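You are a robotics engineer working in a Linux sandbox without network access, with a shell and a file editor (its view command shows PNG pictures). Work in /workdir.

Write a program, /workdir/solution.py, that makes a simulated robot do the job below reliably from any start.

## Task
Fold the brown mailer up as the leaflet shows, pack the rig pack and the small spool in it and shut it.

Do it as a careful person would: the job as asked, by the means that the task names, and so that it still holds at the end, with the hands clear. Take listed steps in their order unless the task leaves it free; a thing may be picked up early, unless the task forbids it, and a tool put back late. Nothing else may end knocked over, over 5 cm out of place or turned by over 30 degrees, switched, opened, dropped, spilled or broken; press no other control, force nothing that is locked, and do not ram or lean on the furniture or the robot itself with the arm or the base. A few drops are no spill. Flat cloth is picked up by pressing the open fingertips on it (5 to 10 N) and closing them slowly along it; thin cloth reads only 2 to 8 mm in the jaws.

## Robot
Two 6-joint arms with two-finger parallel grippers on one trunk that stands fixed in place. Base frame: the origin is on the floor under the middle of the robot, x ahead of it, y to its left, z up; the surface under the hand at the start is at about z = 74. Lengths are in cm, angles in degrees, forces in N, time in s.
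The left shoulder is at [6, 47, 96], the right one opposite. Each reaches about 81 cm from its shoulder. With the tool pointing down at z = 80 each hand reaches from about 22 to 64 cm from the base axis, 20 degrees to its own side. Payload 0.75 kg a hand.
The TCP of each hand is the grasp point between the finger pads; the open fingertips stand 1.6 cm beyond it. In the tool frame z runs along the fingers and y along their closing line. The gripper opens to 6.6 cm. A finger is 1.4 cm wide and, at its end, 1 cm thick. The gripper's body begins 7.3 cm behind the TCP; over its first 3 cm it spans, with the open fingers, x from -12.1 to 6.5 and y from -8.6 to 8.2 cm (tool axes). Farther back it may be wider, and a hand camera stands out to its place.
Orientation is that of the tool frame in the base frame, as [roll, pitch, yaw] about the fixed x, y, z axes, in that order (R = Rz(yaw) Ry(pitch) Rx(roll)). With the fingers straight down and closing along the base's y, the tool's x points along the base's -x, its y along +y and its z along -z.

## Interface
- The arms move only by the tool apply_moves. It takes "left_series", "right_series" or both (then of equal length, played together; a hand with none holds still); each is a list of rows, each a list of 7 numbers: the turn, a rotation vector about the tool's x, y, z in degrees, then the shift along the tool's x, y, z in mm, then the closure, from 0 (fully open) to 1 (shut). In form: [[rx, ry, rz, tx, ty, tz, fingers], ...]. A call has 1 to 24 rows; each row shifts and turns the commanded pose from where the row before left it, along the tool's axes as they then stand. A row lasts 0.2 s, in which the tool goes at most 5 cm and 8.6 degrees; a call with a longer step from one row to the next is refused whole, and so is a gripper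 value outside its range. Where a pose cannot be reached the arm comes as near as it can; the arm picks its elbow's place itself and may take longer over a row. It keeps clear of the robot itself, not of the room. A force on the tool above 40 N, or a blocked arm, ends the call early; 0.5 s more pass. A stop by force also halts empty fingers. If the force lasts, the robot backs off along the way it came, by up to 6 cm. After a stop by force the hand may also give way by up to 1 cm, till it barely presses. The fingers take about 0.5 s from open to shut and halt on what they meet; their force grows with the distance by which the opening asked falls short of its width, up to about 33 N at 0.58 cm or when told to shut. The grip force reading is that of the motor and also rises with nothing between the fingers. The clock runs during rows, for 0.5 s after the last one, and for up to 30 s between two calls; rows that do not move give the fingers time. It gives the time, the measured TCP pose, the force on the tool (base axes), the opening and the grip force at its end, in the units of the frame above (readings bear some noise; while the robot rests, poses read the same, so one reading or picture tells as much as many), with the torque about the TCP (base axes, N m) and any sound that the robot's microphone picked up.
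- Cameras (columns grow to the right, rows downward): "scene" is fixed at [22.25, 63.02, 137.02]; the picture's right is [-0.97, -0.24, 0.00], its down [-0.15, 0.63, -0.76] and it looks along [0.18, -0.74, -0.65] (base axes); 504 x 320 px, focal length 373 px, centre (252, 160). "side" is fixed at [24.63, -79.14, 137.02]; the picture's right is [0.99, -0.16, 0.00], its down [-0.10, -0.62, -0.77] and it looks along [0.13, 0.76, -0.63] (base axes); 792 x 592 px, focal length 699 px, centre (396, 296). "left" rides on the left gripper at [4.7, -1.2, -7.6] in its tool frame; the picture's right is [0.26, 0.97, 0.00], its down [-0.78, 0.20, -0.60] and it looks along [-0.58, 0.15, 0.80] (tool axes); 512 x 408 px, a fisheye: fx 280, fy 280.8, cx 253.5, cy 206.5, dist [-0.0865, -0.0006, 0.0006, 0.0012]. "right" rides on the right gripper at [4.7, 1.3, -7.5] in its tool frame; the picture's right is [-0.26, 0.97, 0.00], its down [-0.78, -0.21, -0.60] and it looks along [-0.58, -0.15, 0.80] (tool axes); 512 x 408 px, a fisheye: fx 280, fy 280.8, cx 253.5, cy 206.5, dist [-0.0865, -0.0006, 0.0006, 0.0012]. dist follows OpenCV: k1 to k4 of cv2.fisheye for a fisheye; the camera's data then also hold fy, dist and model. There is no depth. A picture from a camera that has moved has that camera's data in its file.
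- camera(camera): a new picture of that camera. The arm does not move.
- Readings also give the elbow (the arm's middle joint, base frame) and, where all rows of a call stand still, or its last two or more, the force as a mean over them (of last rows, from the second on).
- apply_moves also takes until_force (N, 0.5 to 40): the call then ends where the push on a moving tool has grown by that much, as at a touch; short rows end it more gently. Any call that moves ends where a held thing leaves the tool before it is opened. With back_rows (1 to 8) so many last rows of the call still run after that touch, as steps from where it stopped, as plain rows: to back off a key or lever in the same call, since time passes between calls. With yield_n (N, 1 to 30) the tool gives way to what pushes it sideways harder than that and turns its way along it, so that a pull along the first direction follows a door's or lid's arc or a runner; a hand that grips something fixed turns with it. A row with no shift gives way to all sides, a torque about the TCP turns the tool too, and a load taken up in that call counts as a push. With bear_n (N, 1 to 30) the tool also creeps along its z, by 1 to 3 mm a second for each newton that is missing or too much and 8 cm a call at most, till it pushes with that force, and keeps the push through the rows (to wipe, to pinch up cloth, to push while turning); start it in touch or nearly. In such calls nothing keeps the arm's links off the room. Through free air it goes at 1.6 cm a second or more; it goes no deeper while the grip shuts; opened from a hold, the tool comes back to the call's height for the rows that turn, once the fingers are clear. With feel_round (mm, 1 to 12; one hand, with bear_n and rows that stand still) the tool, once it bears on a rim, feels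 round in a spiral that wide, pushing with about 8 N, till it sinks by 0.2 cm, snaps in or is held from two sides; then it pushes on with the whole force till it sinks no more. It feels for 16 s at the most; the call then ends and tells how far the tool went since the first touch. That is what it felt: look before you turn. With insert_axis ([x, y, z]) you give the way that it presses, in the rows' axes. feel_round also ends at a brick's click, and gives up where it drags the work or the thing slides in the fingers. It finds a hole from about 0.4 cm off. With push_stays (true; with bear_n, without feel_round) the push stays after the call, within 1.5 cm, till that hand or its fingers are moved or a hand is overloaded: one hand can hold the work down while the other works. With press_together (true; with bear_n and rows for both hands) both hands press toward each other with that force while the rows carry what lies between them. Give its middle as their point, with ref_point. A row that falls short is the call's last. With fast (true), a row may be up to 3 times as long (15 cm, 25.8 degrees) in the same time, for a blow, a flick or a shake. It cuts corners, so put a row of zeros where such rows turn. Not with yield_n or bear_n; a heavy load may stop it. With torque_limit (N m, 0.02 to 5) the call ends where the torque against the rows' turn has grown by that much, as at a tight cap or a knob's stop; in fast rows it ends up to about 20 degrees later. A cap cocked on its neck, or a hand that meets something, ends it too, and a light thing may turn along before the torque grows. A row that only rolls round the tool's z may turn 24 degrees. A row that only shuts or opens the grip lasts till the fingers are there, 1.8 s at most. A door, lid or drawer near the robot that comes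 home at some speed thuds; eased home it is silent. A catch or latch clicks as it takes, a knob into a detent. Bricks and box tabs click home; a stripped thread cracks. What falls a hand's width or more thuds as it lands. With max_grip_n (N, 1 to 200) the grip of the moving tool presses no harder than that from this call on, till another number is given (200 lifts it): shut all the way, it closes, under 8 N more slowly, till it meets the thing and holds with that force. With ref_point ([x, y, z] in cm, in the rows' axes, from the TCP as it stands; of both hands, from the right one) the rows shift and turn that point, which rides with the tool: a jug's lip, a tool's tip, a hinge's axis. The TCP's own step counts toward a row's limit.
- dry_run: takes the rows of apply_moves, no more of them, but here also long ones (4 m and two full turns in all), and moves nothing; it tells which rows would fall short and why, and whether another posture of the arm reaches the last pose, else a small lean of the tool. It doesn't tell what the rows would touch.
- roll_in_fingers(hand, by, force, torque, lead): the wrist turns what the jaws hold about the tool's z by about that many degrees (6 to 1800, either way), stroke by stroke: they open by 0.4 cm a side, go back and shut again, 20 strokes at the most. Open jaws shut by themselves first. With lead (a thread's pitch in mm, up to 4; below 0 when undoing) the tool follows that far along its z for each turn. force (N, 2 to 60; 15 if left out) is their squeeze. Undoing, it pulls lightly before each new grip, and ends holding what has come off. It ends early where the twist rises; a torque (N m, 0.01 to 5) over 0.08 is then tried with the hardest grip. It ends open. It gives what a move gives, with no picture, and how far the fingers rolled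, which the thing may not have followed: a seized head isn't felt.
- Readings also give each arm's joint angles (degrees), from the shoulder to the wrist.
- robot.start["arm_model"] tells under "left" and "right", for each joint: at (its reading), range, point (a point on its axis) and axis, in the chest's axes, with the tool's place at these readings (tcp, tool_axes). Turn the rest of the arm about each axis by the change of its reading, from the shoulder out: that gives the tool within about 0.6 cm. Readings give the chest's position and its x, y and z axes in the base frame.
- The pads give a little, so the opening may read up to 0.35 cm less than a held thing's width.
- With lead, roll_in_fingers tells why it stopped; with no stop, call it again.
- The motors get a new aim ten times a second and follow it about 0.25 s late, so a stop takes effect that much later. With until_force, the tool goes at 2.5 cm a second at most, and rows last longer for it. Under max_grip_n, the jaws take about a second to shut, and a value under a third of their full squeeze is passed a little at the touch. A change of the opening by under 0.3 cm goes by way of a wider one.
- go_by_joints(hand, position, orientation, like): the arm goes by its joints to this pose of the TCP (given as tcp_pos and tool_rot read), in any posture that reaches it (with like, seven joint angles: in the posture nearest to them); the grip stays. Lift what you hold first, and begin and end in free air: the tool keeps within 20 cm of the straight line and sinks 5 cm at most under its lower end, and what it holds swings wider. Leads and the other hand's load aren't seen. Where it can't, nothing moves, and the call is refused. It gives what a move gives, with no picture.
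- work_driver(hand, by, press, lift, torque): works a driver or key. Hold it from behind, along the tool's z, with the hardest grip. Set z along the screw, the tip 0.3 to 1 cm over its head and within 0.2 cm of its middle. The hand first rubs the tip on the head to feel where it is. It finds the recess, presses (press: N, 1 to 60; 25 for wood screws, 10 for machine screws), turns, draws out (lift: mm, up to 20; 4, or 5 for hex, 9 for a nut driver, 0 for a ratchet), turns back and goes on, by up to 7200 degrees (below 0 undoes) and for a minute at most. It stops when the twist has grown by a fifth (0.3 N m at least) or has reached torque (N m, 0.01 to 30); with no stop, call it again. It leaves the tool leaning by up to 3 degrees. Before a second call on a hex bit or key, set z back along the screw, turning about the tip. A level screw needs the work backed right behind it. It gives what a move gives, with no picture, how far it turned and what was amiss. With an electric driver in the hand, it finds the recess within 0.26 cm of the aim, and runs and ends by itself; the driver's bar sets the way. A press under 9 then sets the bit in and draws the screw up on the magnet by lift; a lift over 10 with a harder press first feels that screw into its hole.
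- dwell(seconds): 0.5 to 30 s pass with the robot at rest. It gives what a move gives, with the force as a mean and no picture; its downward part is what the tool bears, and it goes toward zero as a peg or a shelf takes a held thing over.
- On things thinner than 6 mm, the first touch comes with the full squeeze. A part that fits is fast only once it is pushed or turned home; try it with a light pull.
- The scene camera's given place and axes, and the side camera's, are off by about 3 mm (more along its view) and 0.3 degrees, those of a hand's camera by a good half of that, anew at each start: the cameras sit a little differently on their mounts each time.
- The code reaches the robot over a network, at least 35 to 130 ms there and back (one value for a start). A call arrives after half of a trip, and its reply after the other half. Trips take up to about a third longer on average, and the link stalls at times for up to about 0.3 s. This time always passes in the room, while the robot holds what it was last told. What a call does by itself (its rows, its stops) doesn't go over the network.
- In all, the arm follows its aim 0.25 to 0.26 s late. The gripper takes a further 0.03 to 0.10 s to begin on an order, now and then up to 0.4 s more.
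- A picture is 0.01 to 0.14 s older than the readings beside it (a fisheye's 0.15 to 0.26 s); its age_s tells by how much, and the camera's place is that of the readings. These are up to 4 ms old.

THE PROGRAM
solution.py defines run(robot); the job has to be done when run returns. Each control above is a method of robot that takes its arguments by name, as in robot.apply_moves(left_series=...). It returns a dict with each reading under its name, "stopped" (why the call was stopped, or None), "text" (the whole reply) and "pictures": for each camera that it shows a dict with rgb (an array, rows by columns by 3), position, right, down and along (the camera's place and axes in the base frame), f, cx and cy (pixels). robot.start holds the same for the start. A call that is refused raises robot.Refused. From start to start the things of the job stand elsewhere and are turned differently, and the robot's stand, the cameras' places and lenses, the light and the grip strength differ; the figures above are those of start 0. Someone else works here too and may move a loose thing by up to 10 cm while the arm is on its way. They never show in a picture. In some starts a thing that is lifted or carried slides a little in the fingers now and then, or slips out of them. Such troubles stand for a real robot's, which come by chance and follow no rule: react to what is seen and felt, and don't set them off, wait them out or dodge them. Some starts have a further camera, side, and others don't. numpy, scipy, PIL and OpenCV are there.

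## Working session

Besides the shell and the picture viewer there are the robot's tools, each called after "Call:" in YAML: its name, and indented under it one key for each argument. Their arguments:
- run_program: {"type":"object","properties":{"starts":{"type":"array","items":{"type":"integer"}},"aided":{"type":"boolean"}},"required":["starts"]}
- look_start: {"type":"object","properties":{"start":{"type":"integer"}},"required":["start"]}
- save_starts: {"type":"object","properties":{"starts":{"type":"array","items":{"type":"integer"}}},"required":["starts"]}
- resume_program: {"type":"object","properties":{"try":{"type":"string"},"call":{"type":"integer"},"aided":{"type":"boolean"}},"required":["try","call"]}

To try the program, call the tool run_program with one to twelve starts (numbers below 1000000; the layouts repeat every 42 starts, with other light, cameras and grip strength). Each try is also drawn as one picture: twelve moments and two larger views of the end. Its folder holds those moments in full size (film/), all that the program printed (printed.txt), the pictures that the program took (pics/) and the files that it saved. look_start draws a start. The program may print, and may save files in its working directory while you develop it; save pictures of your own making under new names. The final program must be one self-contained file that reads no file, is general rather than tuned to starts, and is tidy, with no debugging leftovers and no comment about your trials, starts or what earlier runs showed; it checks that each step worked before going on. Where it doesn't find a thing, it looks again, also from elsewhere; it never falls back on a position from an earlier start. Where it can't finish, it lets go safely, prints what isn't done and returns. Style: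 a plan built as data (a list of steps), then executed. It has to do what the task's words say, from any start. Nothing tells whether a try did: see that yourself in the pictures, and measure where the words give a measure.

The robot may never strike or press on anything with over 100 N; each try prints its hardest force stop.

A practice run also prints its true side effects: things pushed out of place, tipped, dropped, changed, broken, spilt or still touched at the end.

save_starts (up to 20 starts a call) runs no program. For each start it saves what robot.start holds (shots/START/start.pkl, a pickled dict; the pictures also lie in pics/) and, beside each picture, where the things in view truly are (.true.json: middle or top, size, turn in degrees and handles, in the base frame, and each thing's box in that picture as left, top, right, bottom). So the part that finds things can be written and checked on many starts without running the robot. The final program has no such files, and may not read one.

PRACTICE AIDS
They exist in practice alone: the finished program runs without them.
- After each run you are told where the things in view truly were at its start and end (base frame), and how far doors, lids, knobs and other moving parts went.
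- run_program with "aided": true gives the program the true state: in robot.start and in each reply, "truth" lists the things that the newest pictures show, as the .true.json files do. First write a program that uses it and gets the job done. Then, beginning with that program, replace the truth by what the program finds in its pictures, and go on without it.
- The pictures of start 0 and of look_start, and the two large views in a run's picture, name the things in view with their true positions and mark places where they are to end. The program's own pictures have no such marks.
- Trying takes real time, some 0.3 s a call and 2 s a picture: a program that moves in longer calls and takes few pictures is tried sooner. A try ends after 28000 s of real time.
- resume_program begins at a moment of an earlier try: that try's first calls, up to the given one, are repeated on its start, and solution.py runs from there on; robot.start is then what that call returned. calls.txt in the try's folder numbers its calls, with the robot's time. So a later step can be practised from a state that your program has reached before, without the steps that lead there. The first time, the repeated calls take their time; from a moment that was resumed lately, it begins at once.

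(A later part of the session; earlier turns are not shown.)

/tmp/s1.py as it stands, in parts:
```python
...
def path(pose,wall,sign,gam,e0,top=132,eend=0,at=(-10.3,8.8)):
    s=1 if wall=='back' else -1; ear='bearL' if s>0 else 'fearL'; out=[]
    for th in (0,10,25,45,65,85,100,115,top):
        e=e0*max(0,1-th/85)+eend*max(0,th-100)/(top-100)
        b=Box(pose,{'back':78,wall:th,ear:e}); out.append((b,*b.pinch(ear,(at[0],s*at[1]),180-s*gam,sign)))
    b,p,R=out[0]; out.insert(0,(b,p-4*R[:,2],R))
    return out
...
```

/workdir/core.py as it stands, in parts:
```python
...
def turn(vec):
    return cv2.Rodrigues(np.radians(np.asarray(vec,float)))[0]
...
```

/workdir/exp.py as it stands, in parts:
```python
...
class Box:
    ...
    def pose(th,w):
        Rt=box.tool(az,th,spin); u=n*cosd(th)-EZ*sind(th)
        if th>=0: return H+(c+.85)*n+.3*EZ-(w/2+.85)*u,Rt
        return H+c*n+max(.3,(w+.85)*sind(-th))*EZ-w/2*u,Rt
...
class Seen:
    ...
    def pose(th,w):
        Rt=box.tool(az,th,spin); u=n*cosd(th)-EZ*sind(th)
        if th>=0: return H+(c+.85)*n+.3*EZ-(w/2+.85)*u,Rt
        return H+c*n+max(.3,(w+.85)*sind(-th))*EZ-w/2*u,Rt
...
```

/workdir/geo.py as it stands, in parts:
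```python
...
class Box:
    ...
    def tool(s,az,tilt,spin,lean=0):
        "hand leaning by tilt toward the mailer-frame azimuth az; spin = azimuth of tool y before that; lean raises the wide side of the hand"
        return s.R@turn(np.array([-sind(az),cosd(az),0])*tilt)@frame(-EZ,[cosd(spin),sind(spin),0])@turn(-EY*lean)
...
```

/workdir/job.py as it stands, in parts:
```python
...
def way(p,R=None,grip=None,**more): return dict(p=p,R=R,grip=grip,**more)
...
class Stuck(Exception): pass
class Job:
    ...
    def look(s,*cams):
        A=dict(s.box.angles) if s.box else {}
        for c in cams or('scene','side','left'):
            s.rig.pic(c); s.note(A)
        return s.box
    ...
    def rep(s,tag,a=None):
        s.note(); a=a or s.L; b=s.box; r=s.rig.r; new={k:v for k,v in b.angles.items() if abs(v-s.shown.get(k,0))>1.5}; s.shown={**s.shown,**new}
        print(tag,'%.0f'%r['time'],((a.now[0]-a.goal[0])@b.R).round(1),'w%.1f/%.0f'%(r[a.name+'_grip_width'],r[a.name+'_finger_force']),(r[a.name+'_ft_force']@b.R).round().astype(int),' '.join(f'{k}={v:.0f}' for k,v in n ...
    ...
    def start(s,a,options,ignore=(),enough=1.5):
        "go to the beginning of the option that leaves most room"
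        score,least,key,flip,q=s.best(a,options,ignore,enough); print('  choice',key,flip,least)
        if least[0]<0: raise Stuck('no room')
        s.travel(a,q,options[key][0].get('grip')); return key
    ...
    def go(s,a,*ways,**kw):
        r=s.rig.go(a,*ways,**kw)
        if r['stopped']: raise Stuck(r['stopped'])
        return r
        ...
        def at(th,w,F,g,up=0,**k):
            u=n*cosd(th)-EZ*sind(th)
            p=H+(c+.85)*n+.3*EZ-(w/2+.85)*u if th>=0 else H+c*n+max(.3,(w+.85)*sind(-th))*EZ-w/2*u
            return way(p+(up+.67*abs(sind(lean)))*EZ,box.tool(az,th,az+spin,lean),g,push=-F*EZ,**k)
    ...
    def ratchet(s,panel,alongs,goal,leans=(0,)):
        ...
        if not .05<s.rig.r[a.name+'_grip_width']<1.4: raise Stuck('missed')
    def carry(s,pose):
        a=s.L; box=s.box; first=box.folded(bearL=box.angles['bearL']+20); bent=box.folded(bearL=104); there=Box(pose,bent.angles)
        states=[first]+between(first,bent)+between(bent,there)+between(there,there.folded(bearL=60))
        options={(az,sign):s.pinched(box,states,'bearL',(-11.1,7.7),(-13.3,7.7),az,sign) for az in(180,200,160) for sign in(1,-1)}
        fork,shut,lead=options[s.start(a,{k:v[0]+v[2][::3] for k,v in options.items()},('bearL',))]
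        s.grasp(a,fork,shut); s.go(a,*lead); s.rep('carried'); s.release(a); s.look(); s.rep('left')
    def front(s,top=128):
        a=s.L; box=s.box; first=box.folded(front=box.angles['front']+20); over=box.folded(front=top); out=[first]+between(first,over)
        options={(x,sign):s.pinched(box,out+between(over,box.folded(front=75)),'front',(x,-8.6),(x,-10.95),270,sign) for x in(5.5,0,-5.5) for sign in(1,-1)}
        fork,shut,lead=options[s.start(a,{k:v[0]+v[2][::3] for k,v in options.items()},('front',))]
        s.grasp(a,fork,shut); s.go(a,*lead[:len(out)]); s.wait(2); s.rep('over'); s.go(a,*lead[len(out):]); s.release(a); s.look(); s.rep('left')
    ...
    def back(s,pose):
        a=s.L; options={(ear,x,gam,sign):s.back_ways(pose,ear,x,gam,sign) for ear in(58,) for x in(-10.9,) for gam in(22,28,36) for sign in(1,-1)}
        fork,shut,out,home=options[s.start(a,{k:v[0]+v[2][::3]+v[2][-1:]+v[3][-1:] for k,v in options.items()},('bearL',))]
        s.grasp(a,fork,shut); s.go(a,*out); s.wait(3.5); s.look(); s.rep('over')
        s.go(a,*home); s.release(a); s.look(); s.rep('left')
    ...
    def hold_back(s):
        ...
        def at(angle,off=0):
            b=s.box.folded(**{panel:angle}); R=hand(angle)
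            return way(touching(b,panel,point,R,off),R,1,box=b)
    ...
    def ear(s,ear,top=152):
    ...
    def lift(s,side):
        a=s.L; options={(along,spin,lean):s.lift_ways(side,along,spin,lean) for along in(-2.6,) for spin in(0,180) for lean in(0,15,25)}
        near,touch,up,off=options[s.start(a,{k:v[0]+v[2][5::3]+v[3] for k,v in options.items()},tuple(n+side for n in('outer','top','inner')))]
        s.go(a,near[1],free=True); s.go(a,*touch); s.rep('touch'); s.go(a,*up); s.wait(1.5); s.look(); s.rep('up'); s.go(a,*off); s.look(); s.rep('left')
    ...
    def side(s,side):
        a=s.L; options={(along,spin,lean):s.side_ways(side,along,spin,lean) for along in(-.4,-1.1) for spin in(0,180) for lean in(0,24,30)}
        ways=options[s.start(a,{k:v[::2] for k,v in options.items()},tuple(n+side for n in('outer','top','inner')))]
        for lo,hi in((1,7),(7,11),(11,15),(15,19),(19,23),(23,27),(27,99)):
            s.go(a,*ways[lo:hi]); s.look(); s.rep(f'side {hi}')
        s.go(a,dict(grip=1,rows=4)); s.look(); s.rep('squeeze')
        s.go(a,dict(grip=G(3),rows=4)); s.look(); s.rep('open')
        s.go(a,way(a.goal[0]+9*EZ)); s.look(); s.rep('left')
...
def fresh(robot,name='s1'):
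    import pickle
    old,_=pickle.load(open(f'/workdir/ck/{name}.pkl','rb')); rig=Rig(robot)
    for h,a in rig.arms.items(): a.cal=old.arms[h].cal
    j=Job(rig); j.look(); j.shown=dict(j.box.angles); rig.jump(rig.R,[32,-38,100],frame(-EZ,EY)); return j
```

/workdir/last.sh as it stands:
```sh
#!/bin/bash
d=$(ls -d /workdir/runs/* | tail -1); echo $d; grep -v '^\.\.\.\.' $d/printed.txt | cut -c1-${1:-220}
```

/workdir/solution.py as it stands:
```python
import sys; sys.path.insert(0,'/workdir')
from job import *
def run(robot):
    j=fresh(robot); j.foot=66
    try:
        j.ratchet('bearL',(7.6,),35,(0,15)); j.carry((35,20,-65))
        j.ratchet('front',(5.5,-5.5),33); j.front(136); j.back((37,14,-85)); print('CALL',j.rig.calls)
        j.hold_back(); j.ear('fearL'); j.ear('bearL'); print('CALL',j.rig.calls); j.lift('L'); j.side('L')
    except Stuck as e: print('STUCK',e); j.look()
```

Call:
run_program:
  starts: [0]
  aided: true

```text
start 0: the program ran to its end; ended at 15 s after 15 calls; force stops 0; side effects: none; picture: runs/049_start0/film.png
truly, at the start (base frame, cm): brown mailer middle [35.6, 3.3, 74.1], turned -72.0 degrees; rig pack middle [41.0, -31.7, 75.7], turned -92.0 degrees; brown mailer inside top [36.0, 3.5, 74.3], turned -72.0 degrees; small spool middle [31.7, -31.4, 75.7], turned -92.0 degrees; brown mailer back wall middle [43.3, 5.8, 74.1], turned to -0.0 degrees (shut 90.0, open 0.0); brown mailer front wall middle [28.0, 0.9, 74.1], turned to 0.0 degrees (shut 90.0, open 0.0); brown mailer left outer wall middle [32.1, 14.5, 74.1], turned to -0.0 degrees (shut 90.0, open 0.0); blue beaded hook middle [41.2, -47.6, 75.6], turned -96.0 degrees; brown mailer left back ear middle [39.9, 16.0, 74.1], turned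 to 0.0 degrees (shut 90.0, open 0.0); brown mailer left front ear middle [24.8, 11.2, 74.1], turned to -0.0 degrees (shut 90.0, open 0.0); red beaded hook middle [50.9, -46.2, 75.6], turned -76.0 degrees; brown mailer left wall top middle [31.1, 17.6, 74.1], turned to -0.0 degrees (shut 90.0, open 0.0); yellow beaded hook middle [32.7, -45.8, 75.6], turned -82.0 degrees; brown mailer right outer wall middle [39.2, -7.9, 74.1], turned to -0.0 degrees (shut 90.0, open 0.0); order board middle [36.5, -31.6, 74.4], turned -92.0 degrees; brown mailer right back ear middle [46.4, -4.5, 74.1], turned to 0.0 degrees (shut 90.0, open 0.0)
truly, at the end (base frame, cm): brown mailer middle [36.0, 2.3, 74.2], turned -73.0 degrees; rig pack middle [41.0, -31.7, 75.7], turned -92.0 degrees; brown mailer inside top [36.3, 2.4, 74.3], turned -73.0 degrees; small spool middle [31.7, -31.4, 75.7], turned -92.0 degrees; brown mailer left back ear middle [40.4, 14.9, 74.3], turned to 2.8 degrees (shut 90.0, open 0.0); brown mailer left outer wall middle [32.6, 13.6, 74.2], turned to 0.0 degrees (shut 90.0, open 0.0); brown mailer left wall top middle [31.6, 16.7, 74.2], turned to -0.0 degrees (shut 90.0, open 0.0); brown mailer left lid wing middle [48.4, 16.3, 74.2], turned to 0.1 degrees (shut 90.0, open 0.0); brown mailer left inner wall middle [30.7, 19.7, 74.2], turned to -0.0 degrees (shut 90.0, open 0.0); brown mailer back wall middle [43.7, 4.7, 74.1], turned to 0.0 degrees (shut 90.0, open 0.0); brown mailer lid middle [51.2, 6.9, 74.2], turned to 0.0 degrees (shut 90.0, open 0.0); brown mailer left front ear middle [25.3, 10.3, 74.2], turned to 0.0 degrees (shut 90.0, open 0.0); brown mailer front wall middle [28.3, 0.0, 74.2], turned to -0.0 degrees (shut 90.0, open 0.0);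 brown mailer tuck flap middle [58.4, 9.1, 74.2], turned to -0.0 degrees (shut 90.0, open 0.0); brown mailer right back ear middle [46.6, -5.7, 74.2], turned to 0.0 degrees (shut 90.0, open 0.0); brown mailer right lid wing middle [54.1, -2.4, 74.2], turned to 0.0 degrees (shut 90.0, open 0.0)
truly, parts that move: brown mailer back wall turns from 90 (shut) to 0 (open) degrees: -0 at the start, -0 to -0 on the way, 0 at the end; brown mailer front wall turns from 90 (shut) to 0 (open) degrees: 0 at the start, 0 to 0 on the way, -0 at the end; brown mailer left outer wall turns from 90 (shut) to 0 (open) degrees: -0 at the start, -0 to -0 on the way, 0 at the end; brown mailer left back ear turns from 90 (shut) to 0 (open) degrees: 0 at the start, 0 to 2.8 on the way, 2.8 at the end; brown mailer left front ear turns from 90 (shut) to 0 (open) degrees: -0 at the start, -0 to -0 on the way, 0 at the end; brown mailer left wall top turns from 90 (shut) to 0 (open) degrees: -0 at the start, -0 to -0 on the way, -0 at the end; brown mailer right outer wall turns from 90 (shut) to 0 (open) degrees: -0 at the start, -0 to -0 on the way, -0 at the end; brown mailer right back ear turns from 90 (shut) to 0 (open) degrees: 0 at the start, 0 to 0 on the way, 0 at the end
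  choice (7.6, 180, 41, 15) False (np.float64(0.6), 'joints')
up 11 [ 0.3 -0.3 -0.4] w3.8/0 [-6 -2  5] bearL=3 [ 35.7   2.7 -73. ] 
left 14 [0.5 0.3 1. ] w6.6/0 [-1 -1 -2]  [ 36.    2.3 -73. ] 
  choice (7.6, 180, 41, 15) False (np.float64(-0.1), 'joints')
STUCK no room
```

```bash
cd /workdir; ./last.sh 150 | head -42
```

```text
/workdir/runs/049_start0
  choice (7.6, 180, 41, 15) False (np.float64(0.6), 'joints')
up 11 [ 0.3 -0.3 -0.4] w3.8/0 [-6 -2  5] bearL=3 [ 35.7   2.7 -73. ] 
left 14 [0.5 0.3 1. ] w6.6/0 [-1 -1 -2]  [ 36.    2.3 -73. ] 
  choice (7.6, 180, 41, 15) False (np.float64(-0.1), 'joints')
STUCK no room
```

```bash
cd /workdir; cat runs/014_start0/solution.py; cut -c1-200 runs/014_start0/printed.txt | tail -22
```

```text
import sys; sys.path.insert(0,'/workdir')
from exp import *
def run(robot):
    rig,kw=load(robot,'s0'); box=kw['box']; L,R=rig.L,rig.R
    rig.jump(R,[34,-22,95],frame(-EZ,EY))
    rig.jump(L,box.at(-2,0,8),box.tool(0,0,180))
    rig.go(L,(box.at(-2,0,1),),free=True); show(rig,L,box)
    rig.go(L,dict(p=box.at(-2,0,.3),push=[0,0,-8],rows=2)); show(rig,L,box)
    to=Box([39,13,-90])
    for k in (1,2,3,4):
        b=Box(box.pose+(to.pose-box.pose)*k/4)
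        rig.go(L,dict(p=b.at(-2,0,.3),R=b.tool(0,0,180),step=1)); show(rig,L,b)
    rig.go(L,dict(p=to.at(-2,0,4),push=[0,0,0])); box=boxtruth(rig); print(box.pose)
    rig.go(L,(box.at(-14,-3,8),box.tool(180,15,225)),free=True)
    save(rig,'s1',box=box)
    Rt=box.tool(0,35,180)
    rig.go(R,(box.at(6.5,2,4),Rt,1),(box.at(6.5,2,1+drop(Rt,1)),),free=True)
    rig.go(R,dict(p=box.at(6.5,2,.3+drop(Rt,1)),push=[0,0,-15],rows=2)); show(rig,R,box)
    Rt=box.R@rot(EX,3)@box.R.T@box.tool(180,20,270); side=Rt[:,1]*np.sign(Rt[:,1]@box.R[:,1])
    low=.67*sind(20)+.04
    at=lambda y,z:box.at(-4,y,z+low)+3.3*side
    def rep(tag):
        A=angs(rig); m=truth(rig)['brown mailer']; print(tag,box.local(L.now[0]-3.3*side)-[0,0,low],(box.R.T@rig.r['left_ft_force']).round(0),A.get('fw'),A.get('lfe'),box.local(np.array(m['centre'])),m['tilt'])
    rig.go(L,(at(-11.5,4),Rt),(at(-11.5,.5),),free=True); rep('pre'); rig.pic('left')
    save(rig,'s1c',box=box)
    rig.go(L,dict(p=at(-11.4,0),push=[0,0,-2]),dict(p=at(-10.95,0),push=box.R@[0,10,0],rows=2)); rep('in')
    rig.go(L,*[dict(p=at(-5.15-5.8*cosd(a),5.8*sind(a)),push=box.R@[0,10 if a<20 else 0,0]) for a in (5,10,15,20,25,30)]); rep('up')
    for a in (60,90,105,120,135,150):
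        z=min(3.3,4.5*sind(a)); y=-5.3-(5.8*cosd(a) if a<90 else z/np.tan(np.radians(a)))
        rig.go(L,(at(y,z),)); rep('push')
        if a==120: rig.pic('left'); rig.pic('side')
        rig.go(L,(at(-11 if a<100 else -9,2.8),)); rep('back')
    rig.take(robot.dwell(seconds=10)); rep('dwell')
 l want [-2.   0.   0.3] is [-1.6  -0.69  0.39] F [6. 0. 6.] {} (array([ 3. , -1.3,  0.1]), 6, 0)
 l want [-2.   0.   0.3] is [-1.57 -0.38  0.37] F [5. 1. 8.] {} (array([ 4. , -1.2,  0.1]), 9, 0)
[ 37.8   9.2 -81. ]
CHECKPOINT s1 call 36
 r want [6.5  2.   0.76] is [6.44 1.78 0.69] F [-1. -3. 18.] {} (array([0. , 0. , 0.1]), 0, 0)
pre [ -4.17 -11.69   0.42] [0. 1. 1.] 0.2 0.0 [0.  0.  0.1] 0
CHECKPOINT s1c call 40
in [ -4.04 -10.64   0.03] [ -7. -10.   8.] 0.1 0.0 [0.16 0.38 0.1 ] 0
up [ -4.04 -10.2    2.69] [-0. -0. -2.] 1.3 0.0 [0.11 0.69 0.1 ] 0
push [-3.98 -8.3   3.25] [-2. -2.  1.] 1.3 0.0 [0.11 0.69 0.1 ] 0
back [ -4.06 -10.99   2.49] [ 3.  2. -1.] 1.3 0.0 [0.11 0.69 0.1 ] 0
push [-3.84 -5.27  3.21] [-2. -2.  1.] 1.3 0.0 [0.11 0.69 0.1 ] 0
back [ -4.2  -11.12   2.49] [ 3.  2. -2.] 1.3 0.0 [0.11 0.69 0.1 ] 0
push [-4.   -4.62  3.24] [-3. -2.  1.] 1.3 0.0 [0.11 0.69 0.1 ] 0
back [-4.16 -9.16  2.54] [ 3.  1. -1.] 1.3 0.0 [0.11 0.69 0.1 ] 0
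push [-4.09 -3.52  3.23] [-3. -1.  1.] 1.3 0.0 [0.11 0.69 0.1 ] 0
back [-4.19 -9.04  2.52] [ 3.  2. -1.] 1.3 0.0 [0.11 0.69 0.1 ] 0
push [-4.25 -2.13  2.94] [-2. -1.  1.] 1.3 0.0 [0.11 0.69 0.1 ] 0
back [-4.17 -9.2   2.46] [ 2.  1. -2.] 1.3 0.0 [0.11 0.69 0.1 ] 0
push [-3.99 -1.57  2.15] [-3. -1.  0.] 1.3 0.0 [0.11 0.69 0.1 ] 0
back [-4.07 -9.14  2.67] [ 2.  1. -1.] 1.3 0.0 [0.11 0.69 0.1 ] 0
dwell [-4.13 -9.3   2.76] [ 1.  2. -1.] 1.2 0.0 [0.11 0.69 0.1 ] 0
```

```bash
cd /workdir
python - <<'E'
s=open('job.py').read()
i=s.index("    def carry(s,"); j=s.index("    def front(s,")
s=s[:i]+'''    def drag(s,pose,near=1.5,turned=4):
        "two pressing fingertips take the flat blank along, about two thirds as far as they go"
        a=s.L
        for attempt in range(8):
            box=s.box; off=np.array(pose)-box.pose
            if np.hypot(*off[:2])<near and abs(off[2])<turned: return
            goal=Box(box.pose+off*min(1,10/np.hypot(*off[:2]),20/max(abs(off[2]),1))); options={}
            for x in(-1,-5,3):
                for spin in(0,180):
                    p=box.at(x,0,.3); move=(goal.at(x,0,.3)-p)/.68; R=box.tool(0,0,spin); end=turn(EZ*(goal.pose[2]-box.pose[2])/.6)@R
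                    options[x,spin]=[way(p+7*EZ,R,0),way(p+.8*EZ),way(p,push=-10*EZ,rows=2),way(p+move,end,step=1.5),way(p+move+.5*EZ,push=0*EZ),way(p+move+7*EZ)]
            s.go(a,*options[s.start(a,options)][1:]); s.look(); s.rep('dragged')
        raise Stuck('drag')
'''+s[j:]
open('job.py','w').write(s)
E
cat > solution.py <<'E'
import sys; sys.path.insert(0,'/workdir')
from job import *
def run(robot):
    j=fresh(robot); j.foot=66
    try:
        j.drag((35,19,-72)); j.ratchet('bearL',(7.6,),46,(0,15))
        j.ratchet('front',(5.5,-5.5),33); j.front(136); j.back((37,14,-85)); print('CALL',j.rig.calls)
        j.hold_back(); j.ear('fearL'); j.ear('bearL'); print('CALL',j.rig.calls); j.lift('L'); j.side('L')
    except Stuck as e: print('STUCK',e); j.look()
E
```

```text
(no output)
```

Call:
run_program:
  starts: [0]
  aided: true

```text
start 0: the program ran to its end; ended at 49 s after 47 calls; force stops 0; side effects: none; picture: runs/050_start0/film.png
truly, at the start (base frame, cm): brown mailer middle [35.6, 3.3, 74.1], turned -72.0 degrees; rig pack middle [41.0, -31.7, 75.7], turned -92.0 degrees; brown mailer inside top [36.0, 3.5, 74.3], turned -72.0 degrees; small spool middle [31.7, -31.4, 75.7], turned -92.0 degrees; brown mailer back wall middle [43.3, 5.8, 74.1], turned to -0.0 degrees (shut 90.0, open 0.0); brown mailer front wall middle [28.0, 0.9, 74.1], turned to 0.0 degrees (shut 90.0, open 0.0); brown mailer left outer wall middle [32.1, 14.5, 74.1], turned to -0.0 degrees (shut 90.0, open 0.0); blue beaded hook middle [41.2, -47.6, 75.6], turned -96.0 degrees; brown mailer left back ear middle [39.9, 16.0, 74.1], turned to 0.0 degrees (shut 90.0, open 0.0); brown mailer left front ear middle [24.8, 11.2, 74.1], turned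 to -0.0 degrees (shut 90.0, open 0.0); red beaded hook middle [50.9, -46.2, 75.6], turned -76.0 degrees; brown mailer left wall top middle [31.1, 17.6, 74.1], turned to -0.0 degrees (shut 90.0, open 0.0); yellow beaded hook middle [32.7, -45.8, 75.6], turned -82.0 degrees; brown mailer right outer wall middle [39.2, -7.9, 74.1], turned to -0.0 degrees (shut 90.0, open 0.0); order board middle [36.5, -31.6, 74.4], turned -92.0 degrees; brown mailer right back ear middle [46.4, -4.5, 74.1], turned to 0.0 degrees (shut 90.0, open 0.0)
truly, at the end (base frame, cm): brown mailer middle [34.0, 16.7, 74.2], turned -80.0 degrees; rig pack middle [41.0, -31.7, 75.7], turned -92.0 degrees; brown mailer inside top [34.4, 16.7, 74.3], turned -80.0 degrees; small spool middle [31.7, -31.4, 75.7], turned -92.0 degrees; brown mailer back wall middle [41.9, 18.0, 74.1], turned to 0.0 degrees (shut 90.0, open 0.0); brown mailer left outer wall middle [32.0, 28.3, 74.2], turned to 0.1 degrees (shut 90.0, open 0.0); brown mailer left back ear middle [40.0, 28.6, 74.2], turned to 0.2 degrees (shut 90.0, open 0.0); brown mailer front wall middle [26.1, 15.3, 74.2], turned to 0.3 degrees (shut 90.0, open 0.0); brown mailer left wall top middle [31.5, 31.5, 74.2], turned to 0.0 degrees (shut 90.0, open 0.0); brown mailer left front ear middle [24.4, 26.0, 74.2], turned to 0.0 degrees (shut 90.0, open 0.0); brown mailer lid middle [49.7, 19.3, 74.2], turned to 0.0 degrees (shut 90.0, open 0.0); brown mailer left inner wall middle [31.0, 34.6, 74.2], turned to 0.1 degrees (shut 90.0, open 0.0); brown mailer left lid wing middle [48.1, 29.0, 74.2], turned to 0.1 degrees (shut 90.0, open 0.0); brown mailer right back ear middle [43.6, 7.4, 74.2], turned to 0.0 degrees (shut 90.0, open 0.0);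 brown mailer right outer wall middle [35.9, 5.1, 74.2], turned to 0.0 degrees (shut 90.0, open 0.0); brown mailer right front ear middle [28.0, 4.8, 74.2], turned to 0.0 degrees (shut 90.0, open 0.0)
truly, parts that move: brown mailer back wall turns from 90 (shut) to 0 (open) degrees: -0 at the start, -0 to -0 on the way, 0 at the end; brown mailer front wall turns from 90 (shut) to 0 (open) degrees: 0 at the start, 0 to 0.3 on the way, 0.3 at the end; brown mailer left outer wall turns from 90 (shut) to 0 (open) degrees: -0 at the start, -0 to 0.1 on the way, 0.1 at the end; brown mailer left back ear turns from 90 (shut) to 0 (open) degrees: 0 at the start, 0 to 0.2 on the way, 0.2 at the end; brown mailer left front ear turns from 90 (shut) to 0 (open) degrees: -0 at the start, -0 to -0 on the way, 0 at the end; brown mailer left wall top turns from 90 (shut) to 0 (open) degrees: -0 at the start, -0 to -0 on the way, 0 at the end; brown mailer right outer wall turns from 90 (shut) to 0 (open) degrees: -0 at the start, -0 to -0 on the way, 0 at the end; brown mailer right back ear turns from 90 (shut) to 0 (open) degrees: 0 at the start, 0 to 0 on the way, 0 at the end
  choice (3, 180) False (np.float64(2.3), 'joints')
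dragged 9 [0.4 0.4 1.1] w6.6/0 [ 0  0 -2]  [ 35.6   8.5 -76. ] 
  choice (-5, 180) False (np.float64(4.2), 'joints')
dragged 15 [0.4 0.4 0.7] w6.6/0 [ 0  0 -1]  [ 34.3  15.  -80. ] 
  choice (-5, 180) False (np.float64(4.6), 'joints')
dragged 21 [0.4 0.4 0.7] w6.6/0 [-2 -1 -2]  [ 34.   16.6 -80. ] 
  choice (-1, 180) False (np.float64(5.7), 'joints')
dragged 27 [0.4 0.4 0.8] w6.6/0 [ 0 -1 -2]  [ 34.   16.7 -80. ] 
  choice (-1, 180) False (np.float64(5.7), 'joints')
dragged 32 [0.3 0.5 0.9] w6.6/0 [-1 -1 -2]  [ 34.   16.7 -80. ] 
  choice (-1, 180) False (np.float64(5.7), 'joints')
dragged 37 [0.5 0.4 0.7] w6.6/0 [-1  0 -2]  [ 34.   16.7 -80. ] 
  choice (-1, 180) False (np.float64(5.7), 'joints')
dragged 42 [0.6 0.4 0.6] w6.6/0 [-1  0 -2]  [ 34.   16.7 -80. ] 
  choice (-1, 180) False (np.float64(5.7), 'joints')
dragged 48 [0.6 0.3 0.7] w6.6/0 [-1  1 -2]  [ 34.   16.7 -80. ] 
STUCK drag
```

```bash
cd /workdir; ./last.sh 130 | grep -v choice | head -42
```

```text
/workdir/runs/050_start0
dragged 9 [0.4 0.4 1.1] w6.6/0 [ 0  0 -2]  [ 35.6   8.5 -76. ] 
dragged 15 [0.4 0.4 0.7] w6.6/0 [ 0  0 -1]  [ 34.3  15.  -80. ] 
dragged 21 [0.4 0.4 0.7] w6.6/0 [-2 -1 -2]  [ 34.   16.6 -80. ] 
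dragged 27 [0.4 0.4 0.8] w6.6/0 [ 0 -1 -2]  [ 34.   16.7 -80. ] 
dragged 32 [0.3 0.5 0.9] w6.6/0 [-1 -1 -2]  [ 34.   16.7 -80. ] 
dragged 37 [0.5 0.4 0.7] w6.6/0 [-1  0 -2]  [ 34.   16.7 -80. ] 
dragged 42 [0.6 0.4 0.6] w6.6/0 [-1  0 -2]  [ 34.   16.7 -80. ] 
dragged 48 [0.6 0.3 0.7] w6.6/0 [-1  1 -2]  [ 34.   16.7 -80. ] 
STUCK drag
```

```bash
cd /workdir; ls; wc -l *.py
```

```text
__pycache__
ck
core.py
dev.py
exp.py
fake.py
geo.py
job.py
last.sh
pics
runs
shots
solution.py
start0
tools
view
  262 core.py
   69 dev.py
  107 exp.py
   19 fake.py
   65 geo.py
  253 job.py
    9 solution.py
  784 total
```

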